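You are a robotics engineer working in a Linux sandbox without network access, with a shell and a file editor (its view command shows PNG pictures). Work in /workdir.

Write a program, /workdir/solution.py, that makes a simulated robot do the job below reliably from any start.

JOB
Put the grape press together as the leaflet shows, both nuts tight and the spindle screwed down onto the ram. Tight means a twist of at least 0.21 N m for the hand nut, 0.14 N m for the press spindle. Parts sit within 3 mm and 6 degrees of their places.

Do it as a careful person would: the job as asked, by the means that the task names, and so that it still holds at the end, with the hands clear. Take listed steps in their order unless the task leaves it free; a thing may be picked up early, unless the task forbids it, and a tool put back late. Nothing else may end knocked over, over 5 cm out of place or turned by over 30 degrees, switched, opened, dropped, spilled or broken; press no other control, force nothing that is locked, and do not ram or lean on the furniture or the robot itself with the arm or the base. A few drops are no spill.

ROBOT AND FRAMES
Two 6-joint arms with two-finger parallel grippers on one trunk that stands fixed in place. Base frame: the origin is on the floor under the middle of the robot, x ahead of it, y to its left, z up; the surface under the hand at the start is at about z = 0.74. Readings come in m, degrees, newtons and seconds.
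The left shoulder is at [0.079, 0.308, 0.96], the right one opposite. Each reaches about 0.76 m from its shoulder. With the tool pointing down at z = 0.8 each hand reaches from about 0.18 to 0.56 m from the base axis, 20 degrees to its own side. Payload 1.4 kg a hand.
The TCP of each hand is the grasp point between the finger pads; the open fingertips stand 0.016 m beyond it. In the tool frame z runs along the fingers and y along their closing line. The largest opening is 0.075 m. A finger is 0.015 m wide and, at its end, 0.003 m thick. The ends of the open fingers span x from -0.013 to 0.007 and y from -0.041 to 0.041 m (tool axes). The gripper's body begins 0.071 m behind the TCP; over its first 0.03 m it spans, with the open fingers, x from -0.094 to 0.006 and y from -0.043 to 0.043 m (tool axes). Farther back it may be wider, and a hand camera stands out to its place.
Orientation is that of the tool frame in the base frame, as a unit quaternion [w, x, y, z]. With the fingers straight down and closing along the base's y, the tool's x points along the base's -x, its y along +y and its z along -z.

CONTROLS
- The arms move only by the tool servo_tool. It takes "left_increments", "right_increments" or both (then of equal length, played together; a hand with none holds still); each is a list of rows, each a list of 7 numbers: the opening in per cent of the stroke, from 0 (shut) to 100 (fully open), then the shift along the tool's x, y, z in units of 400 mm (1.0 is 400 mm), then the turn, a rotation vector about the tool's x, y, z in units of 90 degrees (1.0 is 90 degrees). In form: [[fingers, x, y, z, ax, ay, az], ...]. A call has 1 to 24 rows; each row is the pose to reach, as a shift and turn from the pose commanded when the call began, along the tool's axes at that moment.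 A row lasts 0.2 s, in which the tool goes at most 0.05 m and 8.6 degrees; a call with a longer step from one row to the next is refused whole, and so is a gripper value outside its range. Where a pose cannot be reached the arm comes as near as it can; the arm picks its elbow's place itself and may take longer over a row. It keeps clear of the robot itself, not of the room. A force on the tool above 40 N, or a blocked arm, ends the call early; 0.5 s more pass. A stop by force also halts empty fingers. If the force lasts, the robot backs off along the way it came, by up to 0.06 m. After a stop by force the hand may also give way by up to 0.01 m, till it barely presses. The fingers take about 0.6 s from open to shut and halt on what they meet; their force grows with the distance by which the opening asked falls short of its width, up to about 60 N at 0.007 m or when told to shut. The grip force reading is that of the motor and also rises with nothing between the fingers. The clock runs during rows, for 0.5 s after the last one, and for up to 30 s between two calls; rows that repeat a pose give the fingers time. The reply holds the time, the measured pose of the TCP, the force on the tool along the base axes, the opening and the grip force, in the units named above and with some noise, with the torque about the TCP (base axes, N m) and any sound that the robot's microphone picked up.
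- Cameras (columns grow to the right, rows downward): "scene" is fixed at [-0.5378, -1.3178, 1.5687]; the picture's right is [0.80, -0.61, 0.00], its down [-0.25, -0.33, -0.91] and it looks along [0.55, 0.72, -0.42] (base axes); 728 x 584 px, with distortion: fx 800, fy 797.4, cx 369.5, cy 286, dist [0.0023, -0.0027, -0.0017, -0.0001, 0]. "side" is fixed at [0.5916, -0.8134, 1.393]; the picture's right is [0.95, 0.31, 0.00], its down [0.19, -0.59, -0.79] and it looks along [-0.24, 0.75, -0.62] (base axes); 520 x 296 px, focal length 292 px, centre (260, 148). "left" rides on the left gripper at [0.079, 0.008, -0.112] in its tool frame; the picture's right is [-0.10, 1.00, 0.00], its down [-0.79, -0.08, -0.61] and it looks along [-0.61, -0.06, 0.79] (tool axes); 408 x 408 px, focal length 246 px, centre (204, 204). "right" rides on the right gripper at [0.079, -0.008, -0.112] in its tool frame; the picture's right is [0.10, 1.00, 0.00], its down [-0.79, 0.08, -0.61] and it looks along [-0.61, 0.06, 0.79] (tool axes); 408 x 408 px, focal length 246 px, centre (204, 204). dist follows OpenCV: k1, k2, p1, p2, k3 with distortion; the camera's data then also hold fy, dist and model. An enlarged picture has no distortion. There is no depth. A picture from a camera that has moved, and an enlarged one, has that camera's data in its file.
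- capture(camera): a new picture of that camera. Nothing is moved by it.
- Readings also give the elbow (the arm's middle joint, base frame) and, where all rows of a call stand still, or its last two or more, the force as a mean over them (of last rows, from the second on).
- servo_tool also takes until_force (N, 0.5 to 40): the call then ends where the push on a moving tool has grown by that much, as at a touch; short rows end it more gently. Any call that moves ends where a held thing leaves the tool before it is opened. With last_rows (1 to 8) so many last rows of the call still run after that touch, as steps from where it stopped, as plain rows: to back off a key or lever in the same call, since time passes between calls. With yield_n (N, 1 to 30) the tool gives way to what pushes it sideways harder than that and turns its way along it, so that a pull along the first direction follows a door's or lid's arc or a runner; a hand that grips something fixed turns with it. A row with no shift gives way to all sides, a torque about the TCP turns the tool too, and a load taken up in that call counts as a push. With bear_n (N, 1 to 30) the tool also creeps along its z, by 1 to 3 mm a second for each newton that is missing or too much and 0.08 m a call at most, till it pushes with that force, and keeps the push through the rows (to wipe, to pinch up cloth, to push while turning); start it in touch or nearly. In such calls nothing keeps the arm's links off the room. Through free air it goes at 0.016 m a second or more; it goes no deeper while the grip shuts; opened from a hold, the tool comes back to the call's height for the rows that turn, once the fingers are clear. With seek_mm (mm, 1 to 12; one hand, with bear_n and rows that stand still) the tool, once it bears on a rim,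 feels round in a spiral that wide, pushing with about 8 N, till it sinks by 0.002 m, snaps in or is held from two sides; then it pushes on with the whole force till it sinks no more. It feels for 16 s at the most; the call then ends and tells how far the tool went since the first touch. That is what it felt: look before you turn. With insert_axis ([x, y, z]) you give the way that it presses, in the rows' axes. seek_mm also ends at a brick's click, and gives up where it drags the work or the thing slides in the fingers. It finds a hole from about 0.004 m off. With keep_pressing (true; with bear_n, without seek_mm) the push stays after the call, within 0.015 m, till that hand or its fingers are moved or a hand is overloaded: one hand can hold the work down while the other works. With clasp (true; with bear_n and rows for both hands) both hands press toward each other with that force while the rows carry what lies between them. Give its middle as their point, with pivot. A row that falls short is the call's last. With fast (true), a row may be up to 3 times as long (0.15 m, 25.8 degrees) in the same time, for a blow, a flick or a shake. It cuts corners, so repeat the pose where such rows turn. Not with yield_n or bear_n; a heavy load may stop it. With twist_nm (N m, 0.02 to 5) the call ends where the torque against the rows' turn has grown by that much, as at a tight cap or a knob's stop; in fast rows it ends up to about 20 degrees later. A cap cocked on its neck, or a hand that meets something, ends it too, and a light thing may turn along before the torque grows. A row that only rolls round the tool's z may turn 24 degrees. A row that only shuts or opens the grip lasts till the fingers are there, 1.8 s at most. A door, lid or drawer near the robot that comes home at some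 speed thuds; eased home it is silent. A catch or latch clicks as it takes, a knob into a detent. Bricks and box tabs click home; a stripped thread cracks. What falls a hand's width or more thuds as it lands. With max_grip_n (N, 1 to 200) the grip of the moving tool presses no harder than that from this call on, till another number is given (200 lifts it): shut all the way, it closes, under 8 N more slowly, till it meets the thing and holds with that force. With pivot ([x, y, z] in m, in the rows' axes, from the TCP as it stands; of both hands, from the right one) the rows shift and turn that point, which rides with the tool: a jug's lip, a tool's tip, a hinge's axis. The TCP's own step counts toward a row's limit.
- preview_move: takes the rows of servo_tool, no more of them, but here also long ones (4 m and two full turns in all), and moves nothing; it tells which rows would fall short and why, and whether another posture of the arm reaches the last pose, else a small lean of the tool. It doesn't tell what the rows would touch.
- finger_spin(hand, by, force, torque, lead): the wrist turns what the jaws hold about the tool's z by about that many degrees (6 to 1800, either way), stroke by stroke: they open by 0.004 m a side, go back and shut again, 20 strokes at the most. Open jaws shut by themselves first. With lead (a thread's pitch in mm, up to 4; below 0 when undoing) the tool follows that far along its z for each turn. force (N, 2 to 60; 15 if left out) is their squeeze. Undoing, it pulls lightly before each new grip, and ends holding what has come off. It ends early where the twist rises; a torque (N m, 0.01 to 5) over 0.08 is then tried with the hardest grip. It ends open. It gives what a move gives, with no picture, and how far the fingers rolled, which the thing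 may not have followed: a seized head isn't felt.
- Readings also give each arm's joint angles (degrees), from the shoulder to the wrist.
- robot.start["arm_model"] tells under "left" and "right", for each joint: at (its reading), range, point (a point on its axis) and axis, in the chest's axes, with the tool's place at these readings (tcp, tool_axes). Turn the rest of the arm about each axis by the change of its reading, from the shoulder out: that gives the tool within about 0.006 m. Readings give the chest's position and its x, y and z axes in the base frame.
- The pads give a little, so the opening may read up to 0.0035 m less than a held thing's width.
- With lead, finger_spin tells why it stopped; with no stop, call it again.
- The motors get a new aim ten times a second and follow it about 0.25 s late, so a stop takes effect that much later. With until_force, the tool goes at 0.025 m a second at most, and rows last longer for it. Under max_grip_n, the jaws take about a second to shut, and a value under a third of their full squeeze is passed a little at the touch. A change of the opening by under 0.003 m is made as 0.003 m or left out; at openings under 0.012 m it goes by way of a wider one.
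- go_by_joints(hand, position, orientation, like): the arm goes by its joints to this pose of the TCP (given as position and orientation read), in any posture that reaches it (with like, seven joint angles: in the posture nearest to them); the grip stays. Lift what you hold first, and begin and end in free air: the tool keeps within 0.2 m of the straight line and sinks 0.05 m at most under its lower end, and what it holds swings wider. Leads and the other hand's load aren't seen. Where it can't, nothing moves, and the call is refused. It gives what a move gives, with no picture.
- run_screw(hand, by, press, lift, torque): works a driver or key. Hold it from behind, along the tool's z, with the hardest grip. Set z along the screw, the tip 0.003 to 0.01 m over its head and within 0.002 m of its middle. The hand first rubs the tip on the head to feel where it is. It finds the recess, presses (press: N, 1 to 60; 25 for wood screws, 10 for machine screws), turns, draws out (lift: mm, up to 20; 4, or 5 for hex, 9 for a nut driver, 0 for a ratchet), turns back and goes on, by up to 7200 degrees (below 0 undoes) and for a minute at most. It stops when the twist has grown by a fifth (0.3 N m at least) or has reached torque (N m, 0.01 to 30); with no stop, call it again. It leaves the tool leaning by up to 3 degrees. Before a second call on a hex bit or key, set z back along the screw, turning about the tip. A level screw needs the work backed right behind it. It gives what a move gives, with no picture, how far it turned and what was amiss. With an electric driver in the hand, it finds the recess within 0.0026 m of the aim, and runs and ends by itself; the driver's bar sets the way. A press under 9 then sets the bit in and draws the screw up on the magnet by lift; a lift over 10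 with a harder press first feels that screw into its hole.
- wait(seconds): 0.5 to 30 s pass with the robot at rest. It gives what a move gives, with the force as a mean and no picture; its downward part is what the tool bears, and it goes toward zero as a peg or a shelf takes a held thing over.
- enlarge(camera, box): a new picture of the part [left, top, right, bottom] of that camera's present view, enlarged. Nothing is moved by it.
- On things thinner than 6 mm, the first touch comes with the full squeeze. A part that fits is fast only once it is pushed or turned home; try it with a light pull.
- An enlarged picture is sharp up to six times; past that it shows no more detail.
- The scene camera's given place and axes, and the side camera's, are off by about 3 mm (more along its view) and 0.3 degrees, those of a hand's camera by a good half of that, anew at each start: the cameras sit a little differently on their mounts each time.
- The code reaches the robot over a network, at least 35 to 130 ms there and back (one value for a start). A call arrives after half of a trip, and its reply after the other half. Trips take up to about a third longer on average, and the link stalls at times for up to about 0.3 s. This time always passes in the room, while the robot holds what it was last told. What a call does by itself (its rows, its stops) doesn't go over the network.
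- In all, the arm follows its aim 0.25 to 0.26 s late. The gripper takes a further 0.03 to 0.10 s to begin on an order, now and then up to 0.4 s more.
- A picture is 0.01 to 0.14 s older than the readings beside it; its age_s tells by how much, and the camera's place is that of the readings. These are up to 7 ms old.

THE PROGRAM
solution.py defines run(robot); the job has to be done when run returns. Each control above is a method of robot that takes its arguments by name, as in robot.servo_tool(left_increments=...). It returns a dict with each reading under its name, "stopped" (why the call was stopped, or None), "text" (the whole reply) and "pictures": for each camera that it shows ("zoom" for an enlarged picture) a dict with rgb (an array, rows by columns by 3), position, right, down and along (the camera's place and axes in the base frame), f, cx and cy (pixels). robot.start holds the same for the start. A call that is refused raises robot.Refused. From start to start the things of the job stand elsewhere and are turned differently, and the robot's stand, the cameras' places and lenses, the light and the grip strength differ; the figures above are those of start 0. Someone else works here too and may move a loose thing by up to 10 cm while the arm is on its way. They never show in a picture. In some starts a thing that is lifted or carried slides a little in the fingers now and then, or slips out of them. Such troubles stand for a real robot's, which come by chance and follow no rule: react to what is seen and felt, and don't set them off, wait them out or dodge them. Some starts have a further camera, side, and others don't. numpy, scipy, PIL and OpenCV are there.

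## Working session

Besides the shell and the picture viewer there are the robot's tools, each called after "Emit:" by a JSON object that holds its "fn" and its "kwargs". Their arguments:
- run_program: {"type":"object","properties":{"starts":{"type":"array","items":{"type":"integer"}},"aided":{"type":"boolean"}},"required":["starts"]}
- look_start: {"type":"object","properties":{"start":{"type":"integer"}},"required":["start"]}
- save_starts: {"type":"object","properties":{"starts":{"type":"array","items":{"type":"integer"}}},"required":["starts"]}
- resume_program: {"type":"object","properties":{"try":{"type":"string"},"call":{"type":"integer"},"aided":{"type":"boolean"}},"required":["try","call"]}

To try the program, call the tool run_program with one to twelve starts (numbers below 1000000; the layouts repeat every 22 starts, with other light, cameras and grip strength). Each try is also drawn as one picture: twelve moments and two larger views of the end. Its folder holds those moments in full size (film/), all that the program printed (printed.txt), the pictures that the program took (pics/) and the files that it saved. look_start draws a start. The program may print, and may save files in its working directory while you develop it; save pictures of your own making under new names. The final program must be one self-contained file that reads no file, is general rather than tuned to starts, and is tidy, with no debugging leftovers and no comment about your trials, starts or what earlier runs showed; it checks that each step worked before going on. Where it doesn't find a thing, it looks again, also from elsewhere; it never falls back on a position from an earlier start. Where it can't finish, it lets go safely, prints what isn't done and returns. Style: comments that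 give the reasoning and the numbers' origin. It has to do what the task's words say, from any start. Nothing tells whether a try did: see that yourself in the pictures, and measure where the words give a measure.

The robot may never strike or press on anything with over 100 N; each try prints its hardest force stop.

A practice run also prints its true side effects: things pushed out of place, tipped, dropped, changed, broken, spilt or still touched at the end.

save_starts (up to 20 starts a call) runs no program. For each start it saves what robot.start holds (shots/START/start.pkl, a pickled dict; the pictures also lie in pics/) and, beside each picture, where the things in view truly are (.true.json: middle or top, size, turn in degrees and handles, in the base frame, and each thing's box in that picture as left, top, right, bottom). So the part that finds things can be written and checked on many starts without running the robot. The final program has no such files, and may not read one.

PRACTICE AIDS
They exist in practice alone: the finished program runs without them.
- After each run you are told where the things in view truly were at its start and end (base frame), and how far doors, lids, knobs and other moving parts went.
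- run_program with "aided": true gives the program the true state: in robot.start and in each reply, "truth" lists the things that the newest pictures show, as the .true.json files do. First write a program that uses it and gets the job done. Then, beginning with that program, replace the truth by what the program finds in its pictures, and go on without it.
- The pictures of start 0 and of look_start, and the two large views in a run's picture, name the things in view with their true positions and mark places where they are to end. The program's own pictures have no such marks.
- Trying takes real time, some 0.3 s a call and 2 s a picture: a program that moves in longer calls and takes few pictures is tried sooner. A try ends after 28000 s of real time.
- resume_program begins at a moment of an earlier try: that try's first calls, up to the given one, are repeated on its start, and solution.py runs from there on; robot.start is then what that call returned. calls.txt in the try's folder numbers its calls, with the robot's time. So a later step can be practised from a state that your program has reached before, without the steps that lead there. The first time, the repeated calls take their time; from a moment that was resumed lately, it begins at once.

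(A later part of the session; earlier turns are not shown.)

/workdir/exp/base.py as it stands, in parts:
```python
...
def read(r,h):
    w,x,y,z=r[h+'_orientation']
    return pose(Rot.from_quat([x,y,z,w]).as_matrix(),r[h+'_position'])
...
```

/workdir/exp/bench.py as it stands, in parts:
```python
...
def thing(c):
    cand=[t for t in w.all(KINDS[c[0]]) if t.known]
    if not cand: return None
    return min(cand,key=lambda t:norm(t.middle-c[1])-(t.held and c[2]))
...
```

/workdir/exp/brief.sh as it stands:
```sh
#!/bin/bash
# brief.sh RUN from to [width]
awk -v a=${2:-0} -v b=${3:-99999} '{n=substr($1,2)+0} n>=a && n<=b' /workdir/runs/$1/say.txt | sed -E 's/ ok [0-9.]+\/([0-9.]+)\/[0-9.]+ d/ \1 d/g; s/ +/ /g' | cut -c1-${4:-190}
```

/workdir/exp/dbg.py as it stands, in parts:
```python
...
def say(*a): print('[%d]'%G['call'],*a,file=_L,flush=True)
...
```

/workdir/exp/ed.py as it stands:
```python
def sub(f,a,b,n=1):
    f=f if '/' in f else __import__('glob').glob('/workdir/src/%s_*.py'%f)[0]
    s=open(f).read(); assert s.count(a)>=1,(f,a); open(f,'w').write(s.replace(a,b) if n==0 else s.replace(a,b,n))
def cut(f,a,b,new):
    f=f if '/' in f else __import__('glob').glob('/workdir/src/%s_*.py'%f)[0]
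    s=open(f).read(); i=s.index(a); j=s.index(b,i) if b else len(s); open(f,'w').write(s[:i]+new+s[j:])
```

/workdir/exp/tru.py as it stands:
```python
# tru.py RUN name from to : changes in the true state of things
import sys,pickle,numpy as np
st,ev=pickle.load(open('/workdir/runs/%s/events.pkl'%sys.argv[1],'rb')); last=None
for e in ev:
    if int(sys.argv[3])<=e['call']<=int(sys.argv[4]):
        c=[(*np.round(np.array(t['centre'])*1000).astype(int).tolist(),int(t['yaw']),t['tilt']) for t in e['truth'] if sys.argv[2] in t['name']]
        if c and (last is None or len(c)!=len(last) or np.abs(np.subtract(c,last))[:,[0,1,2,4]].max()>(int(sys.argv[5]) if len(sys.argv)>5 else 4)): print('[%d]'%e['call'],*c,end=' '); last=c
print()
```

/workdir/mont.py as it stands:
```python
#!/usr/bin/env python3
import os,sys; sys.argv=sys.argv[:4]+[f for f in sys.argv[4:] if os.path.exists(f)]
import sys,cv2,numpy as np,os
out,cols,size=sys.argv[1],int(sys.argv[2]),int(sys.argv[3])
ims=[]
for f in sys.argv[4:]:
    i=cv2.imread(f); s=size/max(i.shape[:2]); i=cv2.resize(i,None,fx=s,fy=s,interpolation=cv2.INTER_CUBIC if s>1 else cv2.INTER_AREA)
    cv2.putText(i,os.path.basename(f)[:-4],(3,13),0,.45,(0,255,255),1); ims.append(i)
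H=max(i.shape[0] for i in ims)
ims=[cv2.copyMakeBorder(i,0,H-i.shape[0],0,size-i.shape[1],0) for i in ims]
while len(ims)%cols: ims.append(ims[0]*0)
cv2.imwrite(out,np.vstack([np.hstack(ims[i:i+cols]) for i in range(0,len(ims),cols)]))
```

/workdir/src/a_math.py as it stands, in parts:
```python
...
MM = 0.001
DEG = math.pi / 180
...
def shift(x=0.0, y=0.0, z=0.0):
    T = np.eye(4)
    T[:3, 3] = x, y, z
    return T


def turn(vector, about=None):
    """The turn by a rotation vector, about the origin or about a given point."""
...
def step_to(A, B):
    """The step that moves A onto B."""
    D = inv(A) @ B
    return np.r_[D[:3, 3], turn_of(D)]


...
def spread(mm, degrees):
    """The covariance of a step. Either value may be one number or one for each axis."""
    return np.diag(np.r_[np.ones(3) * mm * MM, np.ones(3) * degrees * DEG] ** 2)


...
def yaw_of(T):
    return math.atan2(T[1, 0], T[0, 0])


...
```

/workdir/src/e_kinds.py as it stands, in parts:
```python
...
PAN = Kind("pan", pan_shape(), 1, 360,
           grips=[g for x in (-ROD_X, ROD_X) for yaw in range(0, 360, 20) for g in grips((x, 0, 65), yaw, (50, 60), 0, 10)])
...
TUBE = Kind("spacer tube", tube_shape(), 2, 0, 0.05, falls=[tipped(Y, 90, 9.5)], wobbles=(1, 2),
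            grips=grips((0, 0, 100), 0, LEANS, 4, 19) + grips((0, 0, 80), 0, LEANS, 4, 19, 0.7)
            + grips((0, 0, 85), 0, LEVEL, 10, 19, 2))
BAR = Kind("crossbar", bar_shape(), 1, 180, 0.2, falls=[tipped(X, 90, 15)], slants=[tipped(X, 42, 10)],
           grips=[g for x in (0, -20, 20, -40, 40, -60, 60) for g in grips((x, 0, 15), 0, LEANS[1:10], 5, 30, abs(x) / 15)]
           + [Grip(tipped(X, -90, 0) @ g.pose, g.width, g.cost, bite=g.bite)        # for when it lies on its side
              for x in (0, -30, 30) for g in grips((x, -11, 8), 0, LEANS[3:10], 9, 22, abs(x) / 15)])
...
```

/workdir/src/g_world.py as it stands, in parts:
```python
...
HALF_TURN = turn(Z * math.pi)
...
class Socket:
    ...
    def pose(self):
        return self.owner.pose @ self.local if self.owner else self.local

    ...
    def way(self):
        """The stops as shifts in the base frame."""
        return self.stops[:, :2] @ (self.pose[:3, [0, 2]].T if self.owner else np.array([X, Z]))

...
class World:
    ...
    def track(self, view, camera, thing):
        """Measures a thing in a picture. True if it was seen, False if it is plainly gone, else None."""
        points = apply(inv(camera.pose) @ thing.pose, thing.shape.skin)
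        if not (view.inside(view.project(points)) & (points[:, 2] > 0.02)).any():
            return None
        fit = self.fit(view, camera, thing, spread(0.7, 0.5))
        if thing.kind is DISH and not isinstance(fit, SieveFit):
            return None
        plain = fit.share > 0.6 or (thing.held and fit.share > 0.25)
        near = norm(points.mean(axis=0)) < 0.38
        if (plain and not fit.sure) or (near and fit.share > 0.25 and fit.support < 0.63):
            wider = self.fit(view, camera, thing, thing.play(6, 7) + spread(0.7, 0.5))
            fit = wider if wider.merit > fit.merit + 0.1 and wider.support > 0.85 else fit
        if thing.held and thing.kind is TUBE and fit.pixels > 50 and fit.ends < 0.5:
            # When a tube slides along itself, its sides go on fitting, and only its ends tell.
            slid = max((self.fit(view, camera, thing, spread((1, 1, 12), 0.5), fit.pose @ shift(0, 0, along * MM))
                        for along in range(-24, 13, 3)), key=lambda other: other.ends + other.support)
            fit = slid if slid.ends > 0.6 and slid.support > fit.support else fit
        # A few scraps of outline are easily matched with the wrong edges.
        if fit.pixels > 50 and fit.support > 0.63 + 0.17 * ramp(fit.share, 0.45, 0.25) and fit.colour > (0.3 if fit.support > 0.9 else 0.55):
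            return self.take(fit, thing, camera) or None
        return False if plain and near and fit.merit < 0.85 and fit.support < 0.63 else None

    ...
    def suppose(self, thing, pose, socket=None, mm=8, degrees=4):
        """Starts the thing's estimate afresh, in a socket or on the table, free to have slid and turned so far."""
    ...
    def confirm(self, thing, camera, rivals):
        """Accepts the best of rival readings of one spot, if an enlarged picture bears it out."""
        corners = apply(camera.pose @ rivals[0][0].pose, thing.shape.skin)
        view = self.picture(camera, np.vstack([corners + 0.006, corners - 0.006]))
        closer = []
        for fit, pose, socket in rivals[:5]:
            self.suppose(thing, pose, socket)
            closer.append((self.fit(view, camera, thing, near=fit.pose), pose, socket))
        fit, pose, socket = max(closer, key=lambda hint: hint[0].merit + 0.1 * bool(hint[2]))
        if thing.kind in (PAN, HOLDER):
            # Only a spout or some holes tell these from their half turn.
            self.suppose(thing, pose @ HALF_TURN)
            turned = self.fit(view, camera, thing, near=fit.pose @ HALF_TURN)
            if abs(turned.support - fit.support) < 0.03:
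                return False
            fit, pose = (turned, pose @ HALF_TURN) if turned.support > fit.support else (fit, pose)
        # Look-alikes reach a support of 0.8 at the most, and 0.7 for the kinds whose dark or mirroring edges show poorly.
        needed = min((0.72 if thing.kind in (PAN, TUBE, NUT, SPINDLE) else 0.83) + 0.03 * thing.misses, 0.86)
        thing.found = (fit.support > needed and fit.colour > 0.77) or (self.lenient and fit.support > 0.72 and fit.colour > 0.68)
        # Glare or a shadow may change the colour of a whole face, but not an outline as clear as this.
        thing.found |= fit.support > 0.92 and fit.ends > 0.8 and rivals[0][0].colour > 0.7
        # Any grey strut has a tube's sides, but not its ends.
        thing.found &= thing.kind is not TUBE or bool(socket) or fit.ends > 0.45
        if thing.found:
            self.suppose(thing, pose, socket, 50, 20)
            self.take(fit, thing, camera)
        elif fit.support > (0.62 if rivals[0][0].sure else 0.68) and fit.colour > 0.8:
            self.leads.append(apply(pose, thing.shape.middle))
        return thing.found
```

View /workdir/mine/m.png

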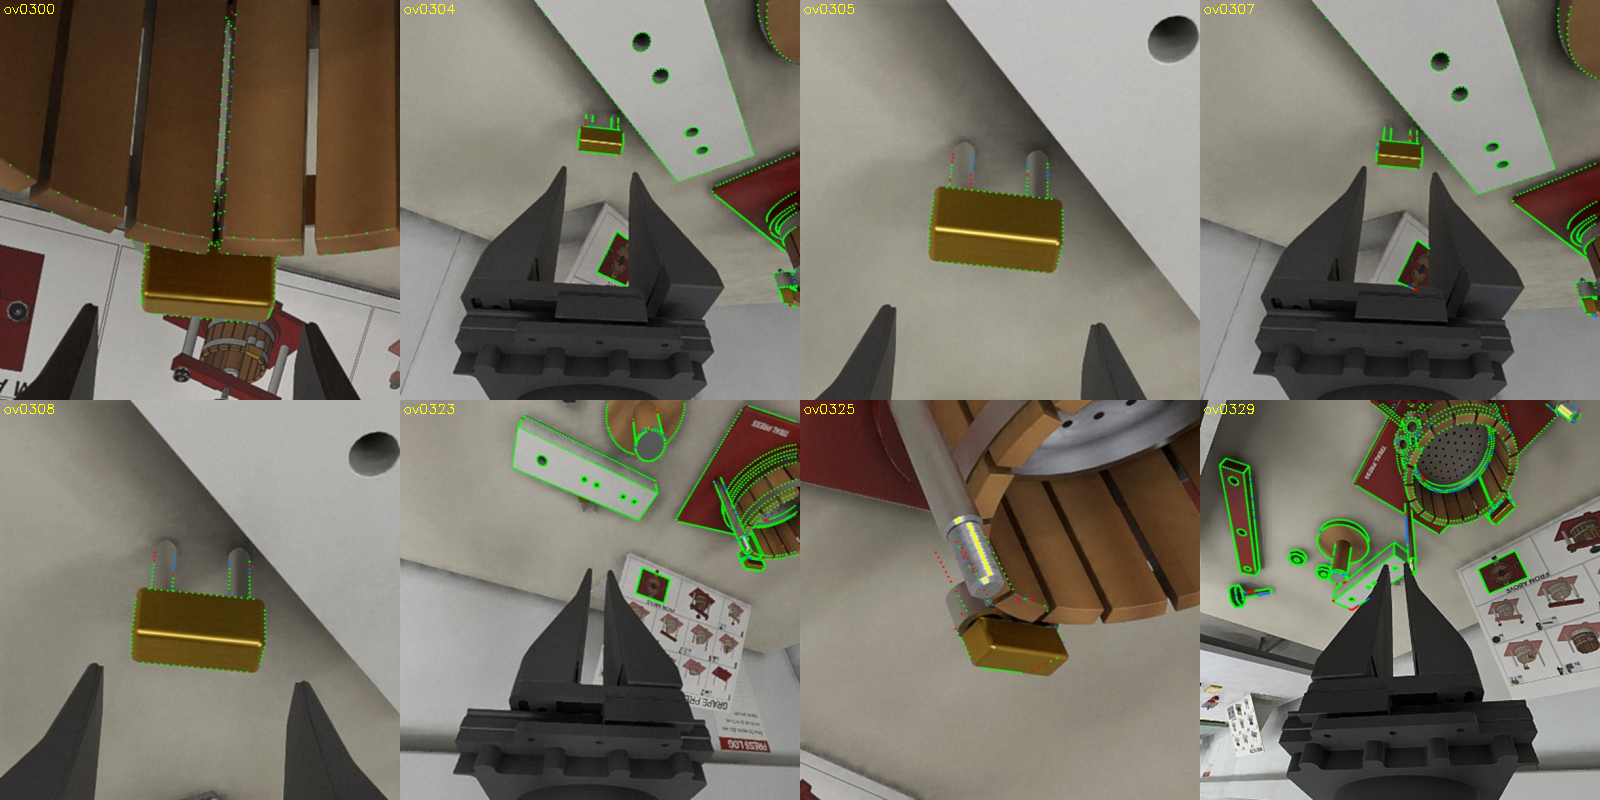

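```bash
cd /workdir && exp/brief.sh 038_start61 600 720 200 | grep -v travel | sed -E 's/z:cros[^m]*miss/miss/; s/study pan/st pan/' | cut -c1-160 | head -48
```

```text
[600] creep [0. 0. 8.] 3 lag -1.4 (-0.7 0.5 -1.4|0.2 0.2 0.1)
[602] st pan no 0.21/0.74/0.83 d0.0, cros 0.88 d0.1, z:pan no 0.21/0.76/0.87 d0.0, miss(-0.5 0.8 46.8|0.3 -0.2 -0.1) err[12.6 1.8 -0.2] t0
[608] settle (0.7 0.6 1.2|-0.1 -0.3 0.1) 6 (-0.6 -0.1 -0.5|0.0 0.1 0.1)
[611] creep [ 0. 0. 10.8] 3 lag 7.7 (0.3 0.1 7.7|-0.2 -0.5 0.0)
[611] lower False (0.3 0.2 44.9|-0.2 -0.5 0.0)
[613] settle (1.0 -0.2 1.9|-0.2 -0.2 0.0) 0 (1.0 -0.2 1.9|-0.2 -0.2 0.0)
[615] st pan no 0.21/0.72/0.83 d0.0, cros 0.87 d0.1, z:pan no 0.21/0.76/0.81 d0.0, miss(1.2 0.3 54.6|0.6 -0.2 -0.0) err[16.2 0.1 0.6] t0
[618] creep [0. 0. 8.] 3 lag 1.3 (-0.4 0.4 1.3|-0.1 0.1 0.0)
[620] st pan no 0.21/0.71/0.86 d0.0, cros 0.87 d0.1, z:pan no 0.21/0.77/0.87 d0.0, miss(1.9 -0.4 49.8|0.2 -0.1 0.1) err[18. -0.6 0.8] t0
[622] settle (-0.2 -0.4 -1.8|-0.1 -0.2 -0.1) 2 (0.1 -0.7 0.8|0.1 -0.0 -0.1)
[625] creep [ 0. 0. 10.8] 3 lag 8.0 (0.6 0.4 8.0|-0.0 -0.2 0.1)
[625] lower False (0.7 0.6 45.2|-0.0 -0.2 0.1)
[627] settle (0.4 -1.8 0.2|-0.1 -0.1 -0.2) 0 (0.4 -1.8 0.2|-0.1 -0.1 -0.2)
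[629] st pan no 0.22/0.73/0.83 d0.0, cros 0.88 d0.1, z:pan no 0.21/0.76/0.86 d0.0, miss(1.1 -0.6 55.9|0.4 -0.3 0.4) err[17. -1.8 0.9] t0
[630] settle (-0.8 -2.5 0.1|-0.3 -0.4 -0.4) 1 (-1.0 0.1 0.6|-0.1 0.0 0.1)
[633] creep [0. 0. 8.] 3 lag -2.4 (-1.4 0.2 -2.4|0.1 0.3 0.0)
[635] st pan no 0.21/0.73/0.86 d0.0, cros 0.87 d0.1, z:pan no 0.21/0.74/0.86 d0.0, miss(-0.9 1.1 45.9|0.6 -0.1 0.2) err[13.2 2. 0.9] t0
[641] settle (0.7 -0.5 2.1|-0.1 -0.7 -0.2) 6 (-1.1 -0.1 -1.2|0.2 0.2 -0.0)
[643] st pan no 0.21/0.72/0.85 d0.0, cros 0.87 d0.0, z:pan no 0.21/0.77/0.87 d0.0, miss(-2.3 -1.0 49.6|-0.0 0.2 -0.0) err[10.7 -1.9 0.6] t1
[649] settle (-1.2 0.7 -1.6|0.2 0.0 0.0) 6 (0.1 0.3 -0.4|-0.0 0.1 0.1)
[652] creep [ 0. 0. 10.8] 3 lag 8.0 (0.4 -0.1 8.0|-0.0 -0.2 0.1)
[652] lower False (0.4 0.1 45.2|-0.0 -0.2 0.1)
[654] settle (0.6 0.5 1.2|0.0 0.0 -0.2) 0 (0.6 0.5 1.2|0.0 0.0 -0.2)
[656] st pan no 0.21/0.73/0.90 d0.0, cros 0.85 d0.0, z:pan no 0.21/0.77/0.89 d0.0, miss(-1.2 1.2 55.4|-0.0 0.1 0.1) err[13. 2.2 0.4] t1
[659] creep [0. 0. 8.] 3 lag -0.8 (-0.6 -0.4 -0.8|0.2 0.4 0.2)
[661] st pan no 0.21/0.73/0.85 d0.0, cros 0.87 d0.1, z:pan no 0.21/0.77/0.88 d0.0, miss(-0.8 1.5 47.5|0.6 -0.2 0.1) err[13.3 2.3 0.5] t1
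[662] settle (0.0 1.0 0.5|-0.1 -0.6 -0.1) 1 (0.2 0.5 0.5|-0.0 -0.0 -0.0)
[665] creep [ 0. 0. 10.8] 3 lag 8.2 (-0.1 -0.6 8.2|-0.1 -0.3 -0.1)
[665] lower False (-0.1 -0.4 45.4|-0.1 -0.3 -0.1)
[667] settle (0.0 0.7 -0.7|0.1 0.4 -0.0) 0 (0.0 0.7 -0.7|0.1 0.4 -0.0)
[669] st pan no 0.21/0.75/0.81 d0.0, cros 0.87 d0.1, z:pan no 0.21/0.77/0.88 d0.0, miss(-1.3 -1.1 56.9|-0.0 -0.0 -0.0) err[12.7 -2.1 0.9] t2
[672] creep [0. 0. 8.] 3 lag 0.5 (-0.6 -0.3 0.5|0.1 0.3 -0.0)
[674] st pan no 0.21/0.75/0.86 d0.0, cros 0.86 d0.0, z:pan no 0.21/0.78/0.88 d0.0, miss(-0.4 -0.9 48.8|0.7 -0.2 0.1) err[14.6 -2.1 0.8] t2
[677] creep [ 0. 0. 10.8] 3 lag 8.3 (0.1 -0.2 8.3|-0.0 -0.2 -0.0)
[677] lower False (0.1 -0.1 45.5|-0.0 -0.2 -0.0)
[679] settle (0.0 1.4 -2.0|0.3 0.4 0.0) 0 (0.0 1.4 -2.0|0.3 0.4 0.0)
[681] st pan no 0.21/0.75/0.89 d0.0, cros 0.89 d0.1, z:pan no 0.21/0.76/0.89 d0.0, miss(1.2 -0.4 58.3|-0.1 0.1 -0.1) err[17.2 -1.6 1.3] t3
[684] creep [0. 0. 8.] 3 lag -0.1 (-0.0 -0.7 -0.1|-0.0 0.1 -0.1)
[686] st pan no 0.21/0.77/0.88 d0.0, cros 0.86 d0.1, z:pan no 0.21/0.77/0.88 d0.0, miss(2.4 -0.6 48.3|0.3 0.0 0.1) err[19.4 -1.9 1.3] t2
[689] creep [ 0. 0. 10.8] 3 lag 8.6 (0.2 -0.5 8.6|-0.2 -0.4 -0.0)
[689] lower False (0.2 -0.4 45.8|-0.2 -0.4 -0.0)
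[691] settle (0.1 -0.5 1.4|-0.0 -0.2 0.0) 0 (0.1 -0.5 1.4|-0.0 -0.2 0.0)
[693] st pan no 0.22/0.75/0.89 d0.0, cros 0.87 d0.1, z:pan no 0.21/0.78/0.90 d0.0, miss(-1.9 -0.2 54.9|0.4 -0.2 0.1) err[12. -1.3 0.9] t3
[696] creep [0. 0. 8.] 3 lag 0.3 (-1.1 0.3 0.3|0.1 0.2 0.3)
[698] st pan no 0.21/0.74/0.85 d0.0, cros 0.88 d0.1, z:pan no 0.21/0.78/0.87 d0.0, miss(-2.2 1.1 48.8|0.6 -0.1 0.4) err[10.8 1. 0.8] t3
[699] settle (0.5 -0.7 -0.8|-0.1 -0.6 -0.4) 1 (0.1 -0.3 1.1|0.1 -0.2 -0.1)
[702] creep [ 0. 0. 10.8] 3 lag 8.8 (0.4 0.6 8.8|-0.1 -0.3 0.1)
[702] lower False (0.5 0.8 46.0|-0.1 -0.3 0.1)
```

```bash
cd /workdir && exp/brief.sh 038_start61 560 600 220 | grep -v travel | sed -E 's/study pan/st pan/' | cut -c1-200 | head -20;  exp/brief.sh 038_start61 805 960 220 | grep -E "study|PUT|PICK|TROU|held|lower" | sed -E 's/study pan/st pan/' | cut -c1-190 | head -24; python3 exp/tru.py 038_start61 crossbar 570 704 1 | tail -1 | cut -c1-600;  python3 mont.py mine/m.png 4 400 $(ls runs/038_start61/ov0{58,59,60}*.jpg | sed -n 1,8p)
```

```text
[562] study cros 0.84 d2.2, z:cros 0.84 d1.9 tilt0
[564] settle (-0.8 1.8 -0.9|0.5 0.3 0.0) 1 (-0.8 1.2 -0.5|0.2 0.1 0.0)
[566] study cros 0.86 d1.1, z:cros 0.84 d0.8 tilt0
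[566] settle (-1.2 -0.6 -0.2|0.4 0.2 -0.3) 0 (-1.2 -0.6 -0.2|0.4 0.2 -0.3)
[568] settle (-1.3 -0.3 -2.7|0.6 0.3 -0.2) 1 (-0.3 -1.1 -0.3|0.3 0.0 -0.2)
[573] study cros 0.89 d0.2, z:cros 0.87 d0.2 tilt2
[573] held (0.5 0.0 -0.8|0.3 -0.9 -0.2) open 29.8 tilt 1
[573] PUT left crossbar pan [400.7 130.7 865.8] t=838
[580] st pan no 0.21/0.74/0.84 d0.0, cros 0.86 d0.2, z:pan 0.80 d0.1, z:cros 0.87 d0.1 miss(-4.7 2.8 69.9|-0.1 -0.1 -0.5) err[ 3.5 6.2 -1.1] t0
[581] settle (2.0 -0.1 3.7|-0.3 -0.5 0.1) 0 (2.0 -0.1 3.7|-0.3 -0.5 0.1)
[583] st pan no 0.22/0.73/0.87 d0.0, cros 0.86 d0.2, z:pan no 0.22/0.75/0.82 d0.0, z:cros 0.87 d0.2 miss(0.1 1.8 53.3|0.8 -0.5 0.1) err[13.2 3.7 -0.7] t1
[586] creep [0. 0. 8.] 3 lag -0.6 (-1.0 -1.3 -0.6|0.1 0.2 -0.5)
[588] st pan no 0.22/0.73/0.82 d0.0, cros 0.86 d0.1, z:pan no 0.22/0.78/0.84 d0.0, z:cros 0.83 d0.1 miss(-0.1 -0.2 48.1|0.1 -0.2 -0.2) err[13.9 -0.2 0.1] t0
[591] creep [ 0. 0. 10.8] 3 lag 7.6 (-0.1 0.8 7.6|0.2 0.1 0.1)
[591] lower False (-0.0 0.9 44.8|0.2 0.1 0.1)
[595] settle (3.5 -0.6 3.7|-0.5 -0.8 0.2) 2 (1.1 0.2 0.9|-0.0 -0.1 0.1)
[597] st pan no 0.22/0.75/0.80 d0.0, cros 0.87 d0.1, z:pan no 0.21/0.77/0.88 d0.0, z:cros 0.82 d0.1 miss(-0.6 1.0 55.2|0.1 -0.2 -0.1) err[12.5 2. 0.2] t0
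[600] creep [0. 0. 8.] 3 lag -1.4 (-0.7 0.5 -1.4|0.2 0.2 0.1)
[808] lower False (0.3 -0.8 46.9|-0.0 -0.1 -0.0)
[810] TROUBLE the crossbar doesn't go down into its place
[813] PUT left crossbar None [291.6 -34.1 740.8] t=1051
[820] study cros 0.90 d0.1, z:cros 0.85 d0.1 miss(0.9 4.2 24.0|1.0 0.2 0.2)
[823] study cros 0.89 d0.1, z:cros 0.89 d0.1 miss(3.3 3.5 24.9|1.2 -0.3 0.0)
[828] study cros 0.87 d0.1, z:cros 0.82 d0.2 miss(1.3 1.0 6.6|0.5 -0.2 0.2)
[830] lower True (-0.0 0.1 3.0|0.1 -0.0 0.0)
[835] study cros 0.87 d1.6, z:cros 0.87 d0.4 miss(0.9 -0.7 1.6|-0.5 1.0 -0.1)
[839] PICK right crossbar at [291.7 -35.2 753.4] cost 0.4 t=1099
[844] study cros 0.85 d1.1, z:cros 0.85 d0.2 tilt0
[849] study cros 1.00 d12.3, z:cros 1.00 d0.1 tilt0
[857] study cros 0.92 d0.8, z:cros 0.94 d0.2 tilt1
[857] held (-4.0 -0.1 4.3|115.6 0.4 137.8) open 29.8 tilt 40
[857] PUT right crossbar pan [402.2 133.8 865.8] t=1126
[862] study cros 0.93 d0.1, z:cros 0.91 d0.0 miss(4.1 -6.8 60.4|-1.4 -1.8 0.2) err[-6.3 13.7 1.4] t2
[868] study cros 0.95 d0.0, z:cros 0.93 d0.0 miss(-0.3 -1.1 52.3|-0.2 -0.3 0.1) err[2.5 2.9 1.3] t1
[873] study cros 0.93 d0.0, z:cros 0.92 d0.0 miss(-1.1 0.7 46.8|0.1 -0.0 0.0) err[ 3.2 -0.8 -0.2] t1
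[881] study cros 0.93 d0.0, z:cros 0.93 d0.0 miss(1.1 -2.3 47.0|-0.4 -0.3 0.0) err[-1.8 5.2 -0. ] t0
[888] study cros 0.94 d0.0, z:cros 0.92 d0.0 miss(-0.1 0.0 47.5|-0.1 0.0 0.1) err[0.1 0.9 0.5] t0
[894] lower True (0.8 -0.1 0.7|0.1 -0.1 0.0)
[899] st pan 0.98 d0.8, cros 1.00 d0.5, z:pan 0.97 d0.2, z:cros 1.00 d0.3 miss(-0.9 0.7 0.2|-0.1 -0.0 0.1) err[ 0.8 -1.8 -0.8] t0
[900] PICK right nut at [ 457.8 -325.3 748.9] cost 0.2 t=1170
[904] study nut 0.97 d0.8, z:nut 0.89 d0.2 tilt0
[909] study nut 0.97 d1.4, z:nut 0.87 d0.5 tilt0
[571] (284, -22, 771, -58, 2) [578] (380, 158, 947, 93, 0) [581] (381, 163, 930, 94, 1) [586] (383, 164, 924, 94, 0) [595] (382, 163, 931, 94, 0) [600] (382, 163, 923, 94, 0) [613] (383, 165, 930, 94, 0) [618] (383, 166, 925, 94, 0) [627] (384, 166, 931, 94, 0) [633] (382, 164, 921, 94, 0) [641] (384, 163, 925, 94, 1) [654] (382, 164, 931, 94, 1) [659] (382, 164, 923, 94, 1) [667] (384, 164, 932, 94, 2) [672] (384, 165, 924, 94, 2) [679] (384, 166, 933, 94, 3) [684] (384, 167, 923, 94, 2) [691] (384, 164, 930, 94, 3) [696] (383, 163, 924, 94, 3) 
```

View /workdir/mine/m.png

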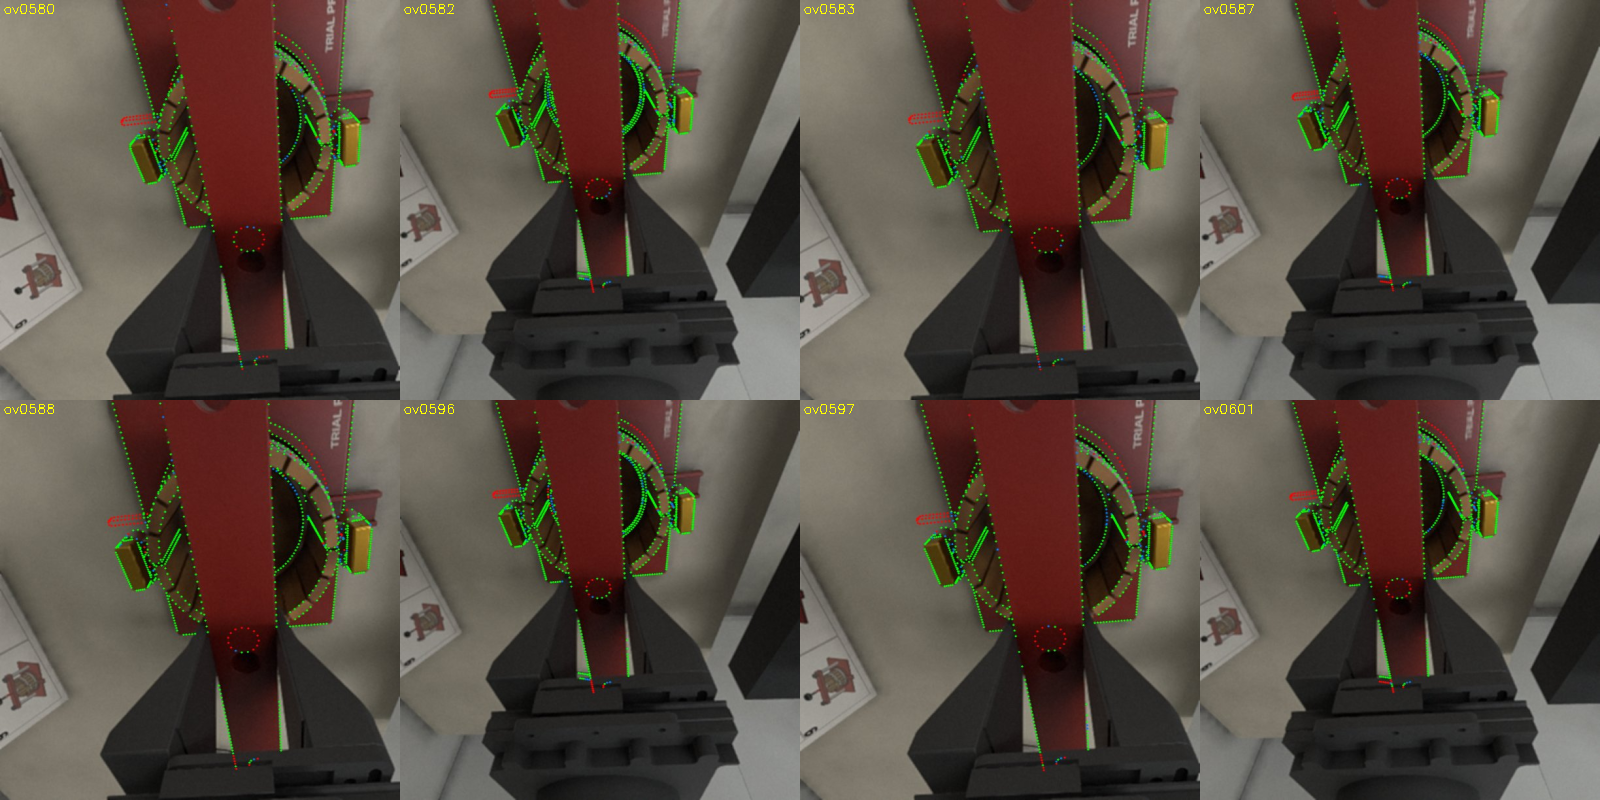

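```bash
cd /workdir && grep -n "confirm pan\|confirm press pan" runs/038_start61/say.txt | cut -c1-150; exp/brief.sh 038_start61 520 563 200 | grep -E "study|PUT|PICK" | cut -c1-170 | tail -7; for r in runs/03[5-8]_*; do echo -n "$(basename $r):$(grep -E 'confirm pan True' $r/say.txt | head -1| sed -E 's/.*True ([0-9./]+) z ([0-9./]+).*/\2/') $(grep -E 'st(udy)? pan' $r/say.txt | grep -oE 'z:pan (ok|no) [0-9.]+/[0-9.]+' | awk -F/ '{s+=$2;n++} END{printf "%.2f", s/(n+1e-9)}')  "; done; n=$(grep -m1 "confirm pan True" runs/038_start61/say.txt | sed -E 's/^\[([0-9]+)\].*/\1/'); python3 mont.py mine/m.png 3 500 runs/038_start61/ov$(printf %04d $n).jpg runs/038_start61/ov056{1,2}.jpg
```

```text
4:[7]   confirm pan True 0.91/0.77/0.99 z 0.87/0.97 e0.85 [405. 137. 825.] tilt 0 [ 34.9 -11.7   0.1] WRONG
[528] PUT right crossbar None [290. -30. 740.] t=758
[537] study cros 0.86 d0.1, z:cros 0.86 d0.0 miss(-1.7 -3.3 21.3|-0.7 -0.6 0.6)
[542] study cros 0.86 d0.1, z:cros 0.87 d0.0 miss(2.4 -1.6 23.7|0.1 0.1 -0.0)
[545] study cros 0.86 d0.0, z:cros 0.87 d0.0 miss(2.1 -1.5 5.3|-0.0 0.2 -0.3)
[553] study cros 0.88 d1.5, z:cros 0.87 d0.4 miss(1.3 0.2 -0.4|-0.9 -1.6 0.0)
[557] PICK left crossbar at [290.8 -30.6 750.6] cost 0.0 t=815
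[562] study cros 0.84 d2.2, z:cros 0.84 d1.9 tilt0
035_start16:0.94/0.98 0.90  035_start2:0.95/0.99 0.94  035_start5:0.94/0.99 0.93  035_start6:0.94/0.93 0.91  036_start0:0.98/1.00 0.80  036_start1:0.96/0.97 0.94  036_start12:0.93/0.99 0.85  036_start13:0.93/0.99 0.85  036_start27:0.87/0.96 0.89  036_start36:0.95/0.99 0.89  036_start6:0.93/0.92 0.94  036_start7:0.95/0.97 0.92  037_start12:0.92/0.99 0.91  037_start13:0.93/0.99 0.85  037_start25:0.99/0.99 0.91  037_start26:0.95/0.99 0.91  037_start29:0.93/0.96 0.92  037_start31:0.94/0.98 0.91  037_start37:0.97/0.99 0.89  037_start38:0.92/0.99 0.89  038_start26:0.96/0.99 0.82  038_start44:0.97/1.00 0.90  038_start45:0.95/0.99 0.95  038_start46:0.94/0.99 0.91  038_start49:0.95/0.99 0.91  038_start52:0.95/0.98 0.90  038_start54:0.93/0.99 0.92  038_start55:0.96/0.99 0.93  038_start59:0.97/0.99 0.93  038_start61:0.87/0.97 0.87  038_start62:0.83/0.98 0.92  038_start63:0.96/1.00 0.88  
```

View /workdir/mine/m.png

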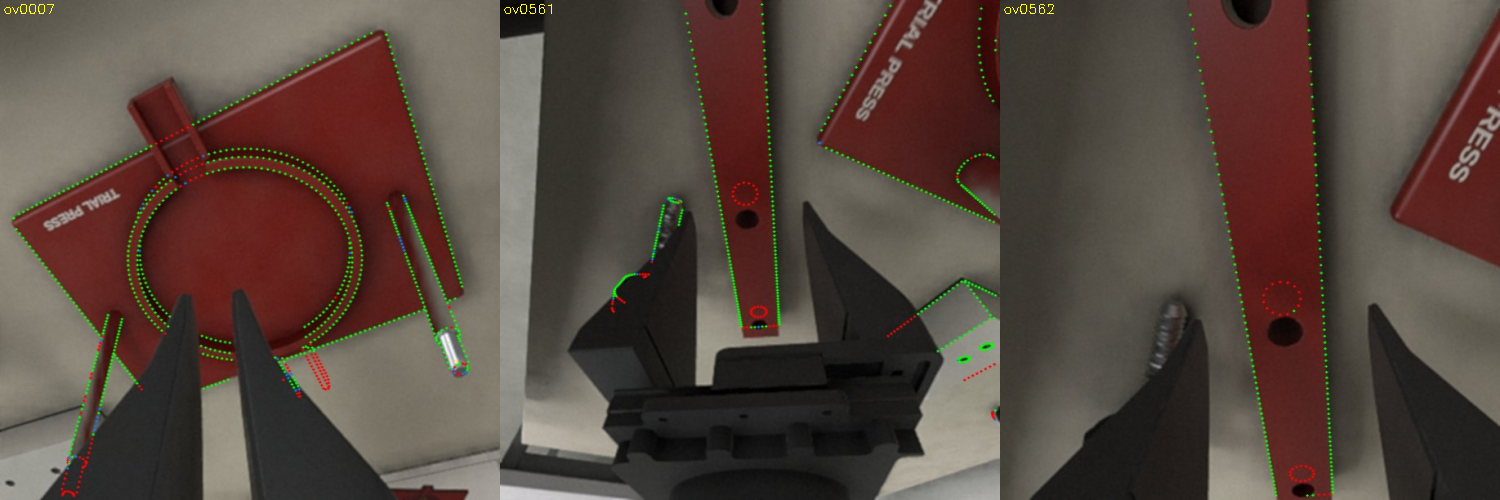

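```bash
cd /workdir && export OMP_NUM_THREADS=1 OPENBLAS_NUM_THREADS=1 && cat > exp/x_slid.py <<'E'
_f=World.fit
def ff(s,view,camera,thing,extra=0,near=None):
    f=_f(s,view,camera,thing,extra,near)
    if thing.kind is PAN and near is not None:
        say('  panfit yaw %.1f'%(yaw_of(camera.pose@f.pose)/DEG),(camera.pose@f.pose)[:3,3]/MM,'share %.2f sup %.3f col %.2f ends %.2f'%(f.share,f.support,f.colour,f.ends))
        im=np.ascontiguousarray(G['im']*1) if False else None
    return f
World.fit=ff
E
python3 exp/bench.py 038_start61 0 7 exp/x_slid.py; sed -E 's/ +/ /g' /tmp/b_038_start61/say.txt | cut -c1-200 | head; python3 exp/bench.py 038_start62 0 30 exp/x_slid.py; grep -E "pan" /tmp/b_038_start62/say.txt | sed -E 's/ +/ /g' | cut -c1-200 | head; grep -n "def pan_shape" -A22 src/c_shapes.py
```

```text
35 s
[7] panfit yaw -93.9 [369.3 158.8 726.5] share 0.92 sup 0.807 col 0.99 ends 0.75
[7] panfit yaw -93.8 [369.4 158.8 726.7] share 0.91 sup 0.810 col 0.99 ends 0.77
[7] panfit yaw -94.9 [371.2 159. 724.5] share 0.91 sup 0.717 col 0.99 ends 0.65
[7] panfit yaw 86.6 [367.7 160.4 728.2] share 0.90 sup 0.655 col 0.98 ends 0.63
[7] panfit yaw 86.5 [367.6 160.3 728.4] share 0.90 sup 0.658 col 0.98 ends 0.63
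[7] panfit yaw 86.3 [368.1 159.9 729.1] share 0.90 sup 0.869 col 0.97 ends 0.85
[7] confirm pan True 0.91/0.77/0.99 z 0.87/0.97 e0.85 [405. 137. 825.] tilt 0 [ 34.9 -11.7 0.1] WRONG
[8] confirm leaflet False 0.94/0.78/0.97 z 0.45/0.94 e0.39 [ 268. -365. 871.] tilt 59 None 
[9] confirm leaflet False 0.97/0.70/0.81 z 0.56/0.81 e0.40 [441. -4. 873.] tilt 60 None 
[10] confirm basket half True 0.98/0.95/0.97 z 0.94/0.92 e0.93 [517. 342. 782.] tilt 1 [ 38.6 -27.1 0.4] WRONG
74 s
[7] panfit yaw -164.7 [391.2 46.2 728.6] share 0.85 sup 0.827 col 0.98 ends 0.81
[7] panfit yaw -164.4 [392.6 45.3 727. ] share 0.84 sup 0.799 col 0.98 ends 0.78
[7] panfit yaw 15.5 [391.7 45.7 727.5] share 0.83 sup 0.767 col 0.93 ends 0.70
[7] confirm pan True 0.84/0.85/0.98 z 0.83/0.98 e0.81 [402. 51. 825.] tilt 0 [-9.7 -8.5 0. ] 
182:def pan_shape():
183-    """The origin is on the table under the ring's middle; the rods are along x, the spout points to -y."""
184-    s = Shape(3.5)
185-    s.box(RED, (-122.2, -90.1, 1.9), (122.2, 90.1, 12), bevel=4.9)
186-    for radius, face in ((74, OUT), (68, IN)):
187-        s.arc(Z * 23.6, radius, face, UP, -78, 258)
188-        s.arc(Z * 12, radius, face, face, -78, 258)
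189-    s.ring(RED, 0, 0, 68, 74, 11, 23.6)
190-    for sign in (-1, 1):
191-        s.cylinder(STEEL, sign * ROD_X, 0, 5, 12, 148, ends=(UP,))
192-        s.cylinder(STEEL, sign * ROD_X, 0, 3.85, 148, ROD_TOP - 1, ends=())
193-        s.arc((sign * ROD_X, 0, ROD_TOP), 2.9, (1, 1), UP)
194-        s.box(RED, (sign * 11.7 - 2, -118, 12), (sign * 11.7 + 2, -74, 23.6))
195-    return s.done()
196-
197-
198-def dish_shape():
199-    s = Shape(3)
200-    s.cylinder(STEEL, 0, 0, 55, 0, 17, bore=52)
201-    s.arc(Z * 17, 52, IN, UP)
202-    s.arc(Z * DISH_FLOOR, 52, IN, IN)
203-    s.ring(STEEL, 0, 0, 0, 52, 0, DISH_FLOOR - 0.5)
204-    return s.done()
```

```bash
cd /workdir && export OMP_NUM_THREADS=1 OPENBLAS_NUM_THREADS=1 && cat > /tmp/e4.py <<'E'
exec(open('/workdir/exp/ed.py').read())
cut('g','''            # Only a spout or some holes tell these''','''        # Look-alikes reach''','''            # Only a spout or some holes tell these from their half turn. Each fit starts from the last, so both ways get as close.
            ways = [(fit, pose)]
            for _ in range(3):
                self.suppose(thing, ways[-1][1] @ HALF_TURN)
                ways.append((self.fit(view, camera, thing, near=ways[-1][0].pose @ HALF_TURN), ways[-1][1] @ HALF_TURN))
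            ways.sort(key=lambda way: -way[0].support)
            fit, pose = ways[0]
            if any(other.support > fit.support - 0.03 and turned[:3, 0] @ pose[:3, 0] < 0 for other, turned in ways):
                return False
''')
cut('g','''        if thing.held and thing.kind is TUBE and fit.pixels > 50''','''        # A few scraps of outline''','''        if thing.kind in (TUBE, BAR) and near and not thing.socket and fit.support > 0.63 and fit.ends < 0.5:
            # When a long part is off along itself, its sides go on fitting; only its ends and holes tell.
            along = Z if thing.kind is TUBE else X
            slid = max((self.fit(view, camera, thing, spread(1 + 11 * along, 0.5), fit.pose @ shift(*along * mm * MM))
                        for mm in range(-24, 25, 4)), key=lambda other: other.ends + other.support)
            DBG(thing, fit, slid)
            fit = slid if slid.ends > 0.6 and slid.support > fit.support + 0.03 else fit
''')
E
python3 /tmp/e4.py; cat >> exp/x_slid.py <<'E'
def DBG(t,a,b): say('   SLID %s ends %.2f sup %.2f share %.2f -> ends %.2f sup %.2f along %s %s'%(t.kind.name,a.ends,a.support,a.share,b.ends,b.support,step_to(a.pose,b.pose)[:3]/MM,'TAKEN' if b.ends>0.6 and b.support>a.support+0.03 else ''))
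E
(python3 exp/bench.py 038_start61 0 7 exp/x_slid.py; sed -E 's/ +/ /g' /tmp/b_038_start61/say.txt | cut -c1-200 | grep pan | tail -5; ls runs/038_start61/job0[45]*.pkl;  SNAP=$(ls runs/038_start61/job0[45]*.pkl | sed -E 's/.*job0*([0-9]+).pkl/\1/' | awk '$1<520' | tail -1) python3 exp/bench.py 038_start61 500 600 exp/x_slid.py;  sed -E 's/ +/ /g' /tmp/b_038_start61/say.txt | cut -c1-200 | tail -24 ) > /tmp/o1.txt 2>&1 & (python3 exp/bench.py 038_start62 0 8 exp/x_slid.py; grep -E "pan" /tmp/b_038_start62/say.txt | sed -E 's/ +/ /g' | cut -c1-200 | head -8) > /tmp/o2.txt 2>&1; wait; cat /tmp/o1.txt /tmp/o2.txt
```

```text
36 s
[7] panfit yaw 86.5 [367.6 160.3 728.4] share 0.90 sup 0.658 col 0.98 ends 0.63
[7] panfit yaw 86.3 [368.1 159.9 729.1] share 0.90 sup 0.869 col 0.97 ends 0.85
[7] panfit yaw -93.8 [368.3 159.9 728.6] share 0.92 sup 0.934 col 0.99 ends 0.91
[7] panfit yaw 86.3 [367.8 160. 729.6] share 0.90 sup 0.869 col 0.96 ends 0.85
[7] confirm pan True 0.91/0.77/0.99 z 0.93/0.99 e0.91 [376. 139. 825.] tilt 0 [ 6.1 -9.7 0.1] 
runs/038_start61/job0425.pkl
runs/038_start61/job0472.pkl
runs/038_start61/job0513.pkl
9 s
[518] study cros ok 0.69/0.91/0.99 d23.9, z:cros ok 0.75/0.86/0.98 d1.2 tilt0
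[521] study cros ok 0.76/0.87/0.99 d1.1, z:cros ok 0.76/0.86/0.99 d0.3 tilt0
[525] PICK crossbar
[528] study cros ok 0.66/0.88/0.97 d1.4, z:cros ok 0.66/0.85/0.97 d0.1 tilt1
[537] study cros ok 0.66/0.86/0.97 d0.1, z:cros ok 0.67/0.86/0.97 d0.0 miss(-1.7 -3.3 21.3|-0.7 -0.6 0.6)
[542] study cros ok 0.67/0.86/0.96 d0.1, z:cros ok 0.66/0.87/0.96 d0.0 miss(2.4 -1.6 23.7|0.1 0.1 -0.0)
[545] study cros ok 0.66/0.86/0.98 d0.0, z:cros ok 0.66/0.87/0.97 d0.0 miss(2.1 -1.5 5.3|-0.0 0.2 -0.3)
[548] RELEASE crossbar
[553] study cros ok 0.76/0.88/0.99 d1.5, z:cros ok 0.75/0.87/0.99 d0.4 miss(1.3 0.2 -0.4|-0.9 -1.6 0.0)
[561] SLID crossbar ends 0.24 sup 0.84 share 0.79 -> ends 0.93 sup 0.99 along [16.5 -0.2 -0.4] TAKEN
[562] study cros ok 0.86/0.98/0.99 d17.7, z:cros ok 0.76/1.00/0.99 d0.9 tilt0
[566] study cros ok 0.84/0.98/0.99 d1.1, z:cros ok 0.77/0.99/0.99 d0.5 tilt0
[569] PICK crossbar
[573] study cros ok 0.52/0.98/0.93 d0.6, z:cros ok 0.52/0.97/0.94 d0.1 tilt2
[580] study pan no 0.21/0.74/0.84 d0.0, cros ok 0.51/0.93/0.94 d0.1, z:pan ok 0.23/0.81/0.86 d0.1, z:cros ok 0.52/0.93/0.94 d0.1 miss(8.5 3.4 70.0|2.0 0.0 -0.5) err[16.8 6.4 -1. ] t0
[583] study pan no 0.21/0.73/0.87 d0.0, cros ok 0.52/0.94/0.95 d0.0, z:pan no 0.22/0.75/0.82 d0.0, z:cros ok 0.53/0.95/0.95 d0.0 miss(13.4 2.4 53.2|2.7 -0.0 -0.0) err[26.6 3.9 -0.9] t1
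[588] study pan no 0.22/0.73/0.82 d0.0, cros ok 0.53/0.93/0.95 d0.0, z:pan no 0.22/0.78/0.84 d0.0, z:cros ok 0.53/0.96/0.94 d0.0 miss(13.3 0.4 47.7|2.2 0.4 -0.3) err[27.5 -0.1 -0.4] t0
[597] study pan no 0.22/0.75/0.80 d0.0, cros ok 0.52/0.95/0.93 d0.0, z:pan no 0.21/0.77/0.88 d0.0, z:cros ok 0.53/0.95/0.94 d0.1 miss(13.0 1.6 54.8|2.5 0.6 -0.3) err[26.2 2.2 -0.2] t0
[602] study pan no 0.21/0.73/0.83 d0.0, cros ok 0.54/0.96/0.93 d0.0, z:pan no 0.21/0.76/0.87 d0.0, z:cros ok 0.54/0.96/0.94 d0.0 miss(13.1 1.5 46.2|2.7 0.7 -0.2) err[26.4 2. -0.8] t0
33 s
[7] panfit yaw -164.7 [391.2 46.2 728.6] share 0.85 sup 0.827 col 0.98 ends 0.81
[7] panfit yaw -164.4 [392.6 45.3 727. ] share 0.84 sup 0.799 col 0.98 ends 0.78
[7] panfit yaw 15.5 [391.7 45.7 727.5] share 0.83 sup 0.767 col 0.93 ends 0.70
[7] panfit yaw -165.1 [391.3 45.4 726.9] share 0.85 sup 0.881 col 0.98 ends 0.86
[7] panfit yaw 14.8 [391. 45.7 727.4] share 0.83 sup 0.835 col 0.91 ends 0.81
[7] confirm pan True 0.84/0.85/0.98 z 0.88/0.98 e0.86 [409. 53. 825.] tilt 0 [-2.9 -6.5 0.1] 
```

```bash
cd /workdir && export OMP_NUM_THREADS=1 OPENBLAS_NUM_THREADS=1 && cat > /tmp/e4.py <<'E'
exec(open('/workdir/exp/ed.py').read())
sub('g','fit.support > 0.63 and fit.ends < 0.5:','fit.support > 0.63 and fit.ends < 0.7:')
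sub('g','slid.ends > 0.6 and slid.support > fit.support + 0.03','slid.ends > max(0.6, fit.ends + 0.2) and slid.support > fit.support + 0.03')
E
python3 /tmp/e4.py; cat > exp/x_slid.py <<'E'
def DBG(t,a,b): say('   SLID %s ends %.2f sup %.2f share %.2f -> ends %.2f sup %.2f along %s %s'%(t.kind.name,a.ends,a.support,a.share,b.ends,b.support,step_to(a.pose,b.pose)[:3]/MM,'TAKEN' if b.ends>max(0.6,a.ends+0.2) and b.support>a.support+0.03 else ''))
E
cat > /tmp/tubes.sh <<'E'
for r in "$@"; do
 a=$(grep -m1 "GOAL spacer" runs/$r/say.txt | sed -E 's/^\[([0-9]+)\].*/\1/'); b=$(grep -m1 "GOAL nut" runs/$r/say.txt | sed -E 's/^\[([0-9]+)\].*/\1/')
 [ -z "$b" ] && continue
 t=$(SNAP=$a python3 exp/bench.py $r $a $b exp/x_slid.py 2>/tmp/err_$r.txt); echo "$r $a $b $t: $(grep -c 'study' /tmp/b_$r/say.txt) studies, $(grep -c SLID /tmp/b_$r/say.txt) slid"; grep TAKEN /tmp/b_$r/say.txt | sed -E 's/ +/ /g' | head -4; tail -1 /tmp/err_$r.txt
done
E
(bash /tmp/tubes.sh 038_start61 038_start44 038_start45 038_start46 038_start49 037_start37 > /tmp/o1.txt &  bash /tmp/tubes.sh 038_start52 038_start54 038_start55 038_start59 038_start62 038_start63 > /tmp/o2.txt; wait); cat /tmp/o1.txt /tmp/o2.txt
```

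```text
038_start61 425 900 42 s: 72 studies, 1 slid
[517] SLID crossbar ends 0.67 sup 0.91 share 0.69 -> ends 1.00 sup 1.00 along [14.2 0.3 1.8] TAKEN
038_start44 399 602 37 s: 33 studies, 4 slid
[546] SLID crossbar ends 0.46 sup 0.68 share 0.72 -> ends 0.67 sup 0.76 along [ 7.3 0.3 -1.6] TAKEN
[552] SLID crossbar ends 0.45 sup 0.84 share 0.72 -> ends 0.98 sup 0.98 along [-14.7 0.7 -1.1] TAKEN
[564] SLID crossbar ends 0.44 sup 0.64 share 0.75 -> ends 0.98 sup 0.99 along [ 9.4 -0.7 3.6] TAKEN
038_start45 371 541 13 s: 28 studies, 0 slid
038_start46 580 721 13 s: 22 studies, 1 slid
038_start49 660 812 11 s: 22 studies, 0 slid
037_start37 448 1270 T475 the spacer tube isn't seen where it should be
T478 the spacer tube isn't seen where it should be
55 s: 114 studies, 1 slid
[565] SLID spacer tube ends 0.29 sup 0.81 share 0.79 -> ends 0.89 sup 0.90 along [ 0.5 0. -12.1] TAKEN
038_start52 518 654 14 s: 23 studies, 1 slid
038_start54 512 646 10 s: 21 studies, 0 slid
038_start55 573 750 13 s: 28 studies, 0 slid
038_start59 448 577 10 s: 21 studies, 0 slid
038_start62 467 655 15 s: 29 studies, 3 slid
[548] SLID spacer tube ends 0.68 sup 0.87 share 0.78 -> ends 0.89 sup 0.93 along [ 0.1 -0.4 -0.7] TAKEN
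038_start63 593 774 14 s: 25 studies, 1 slid
```

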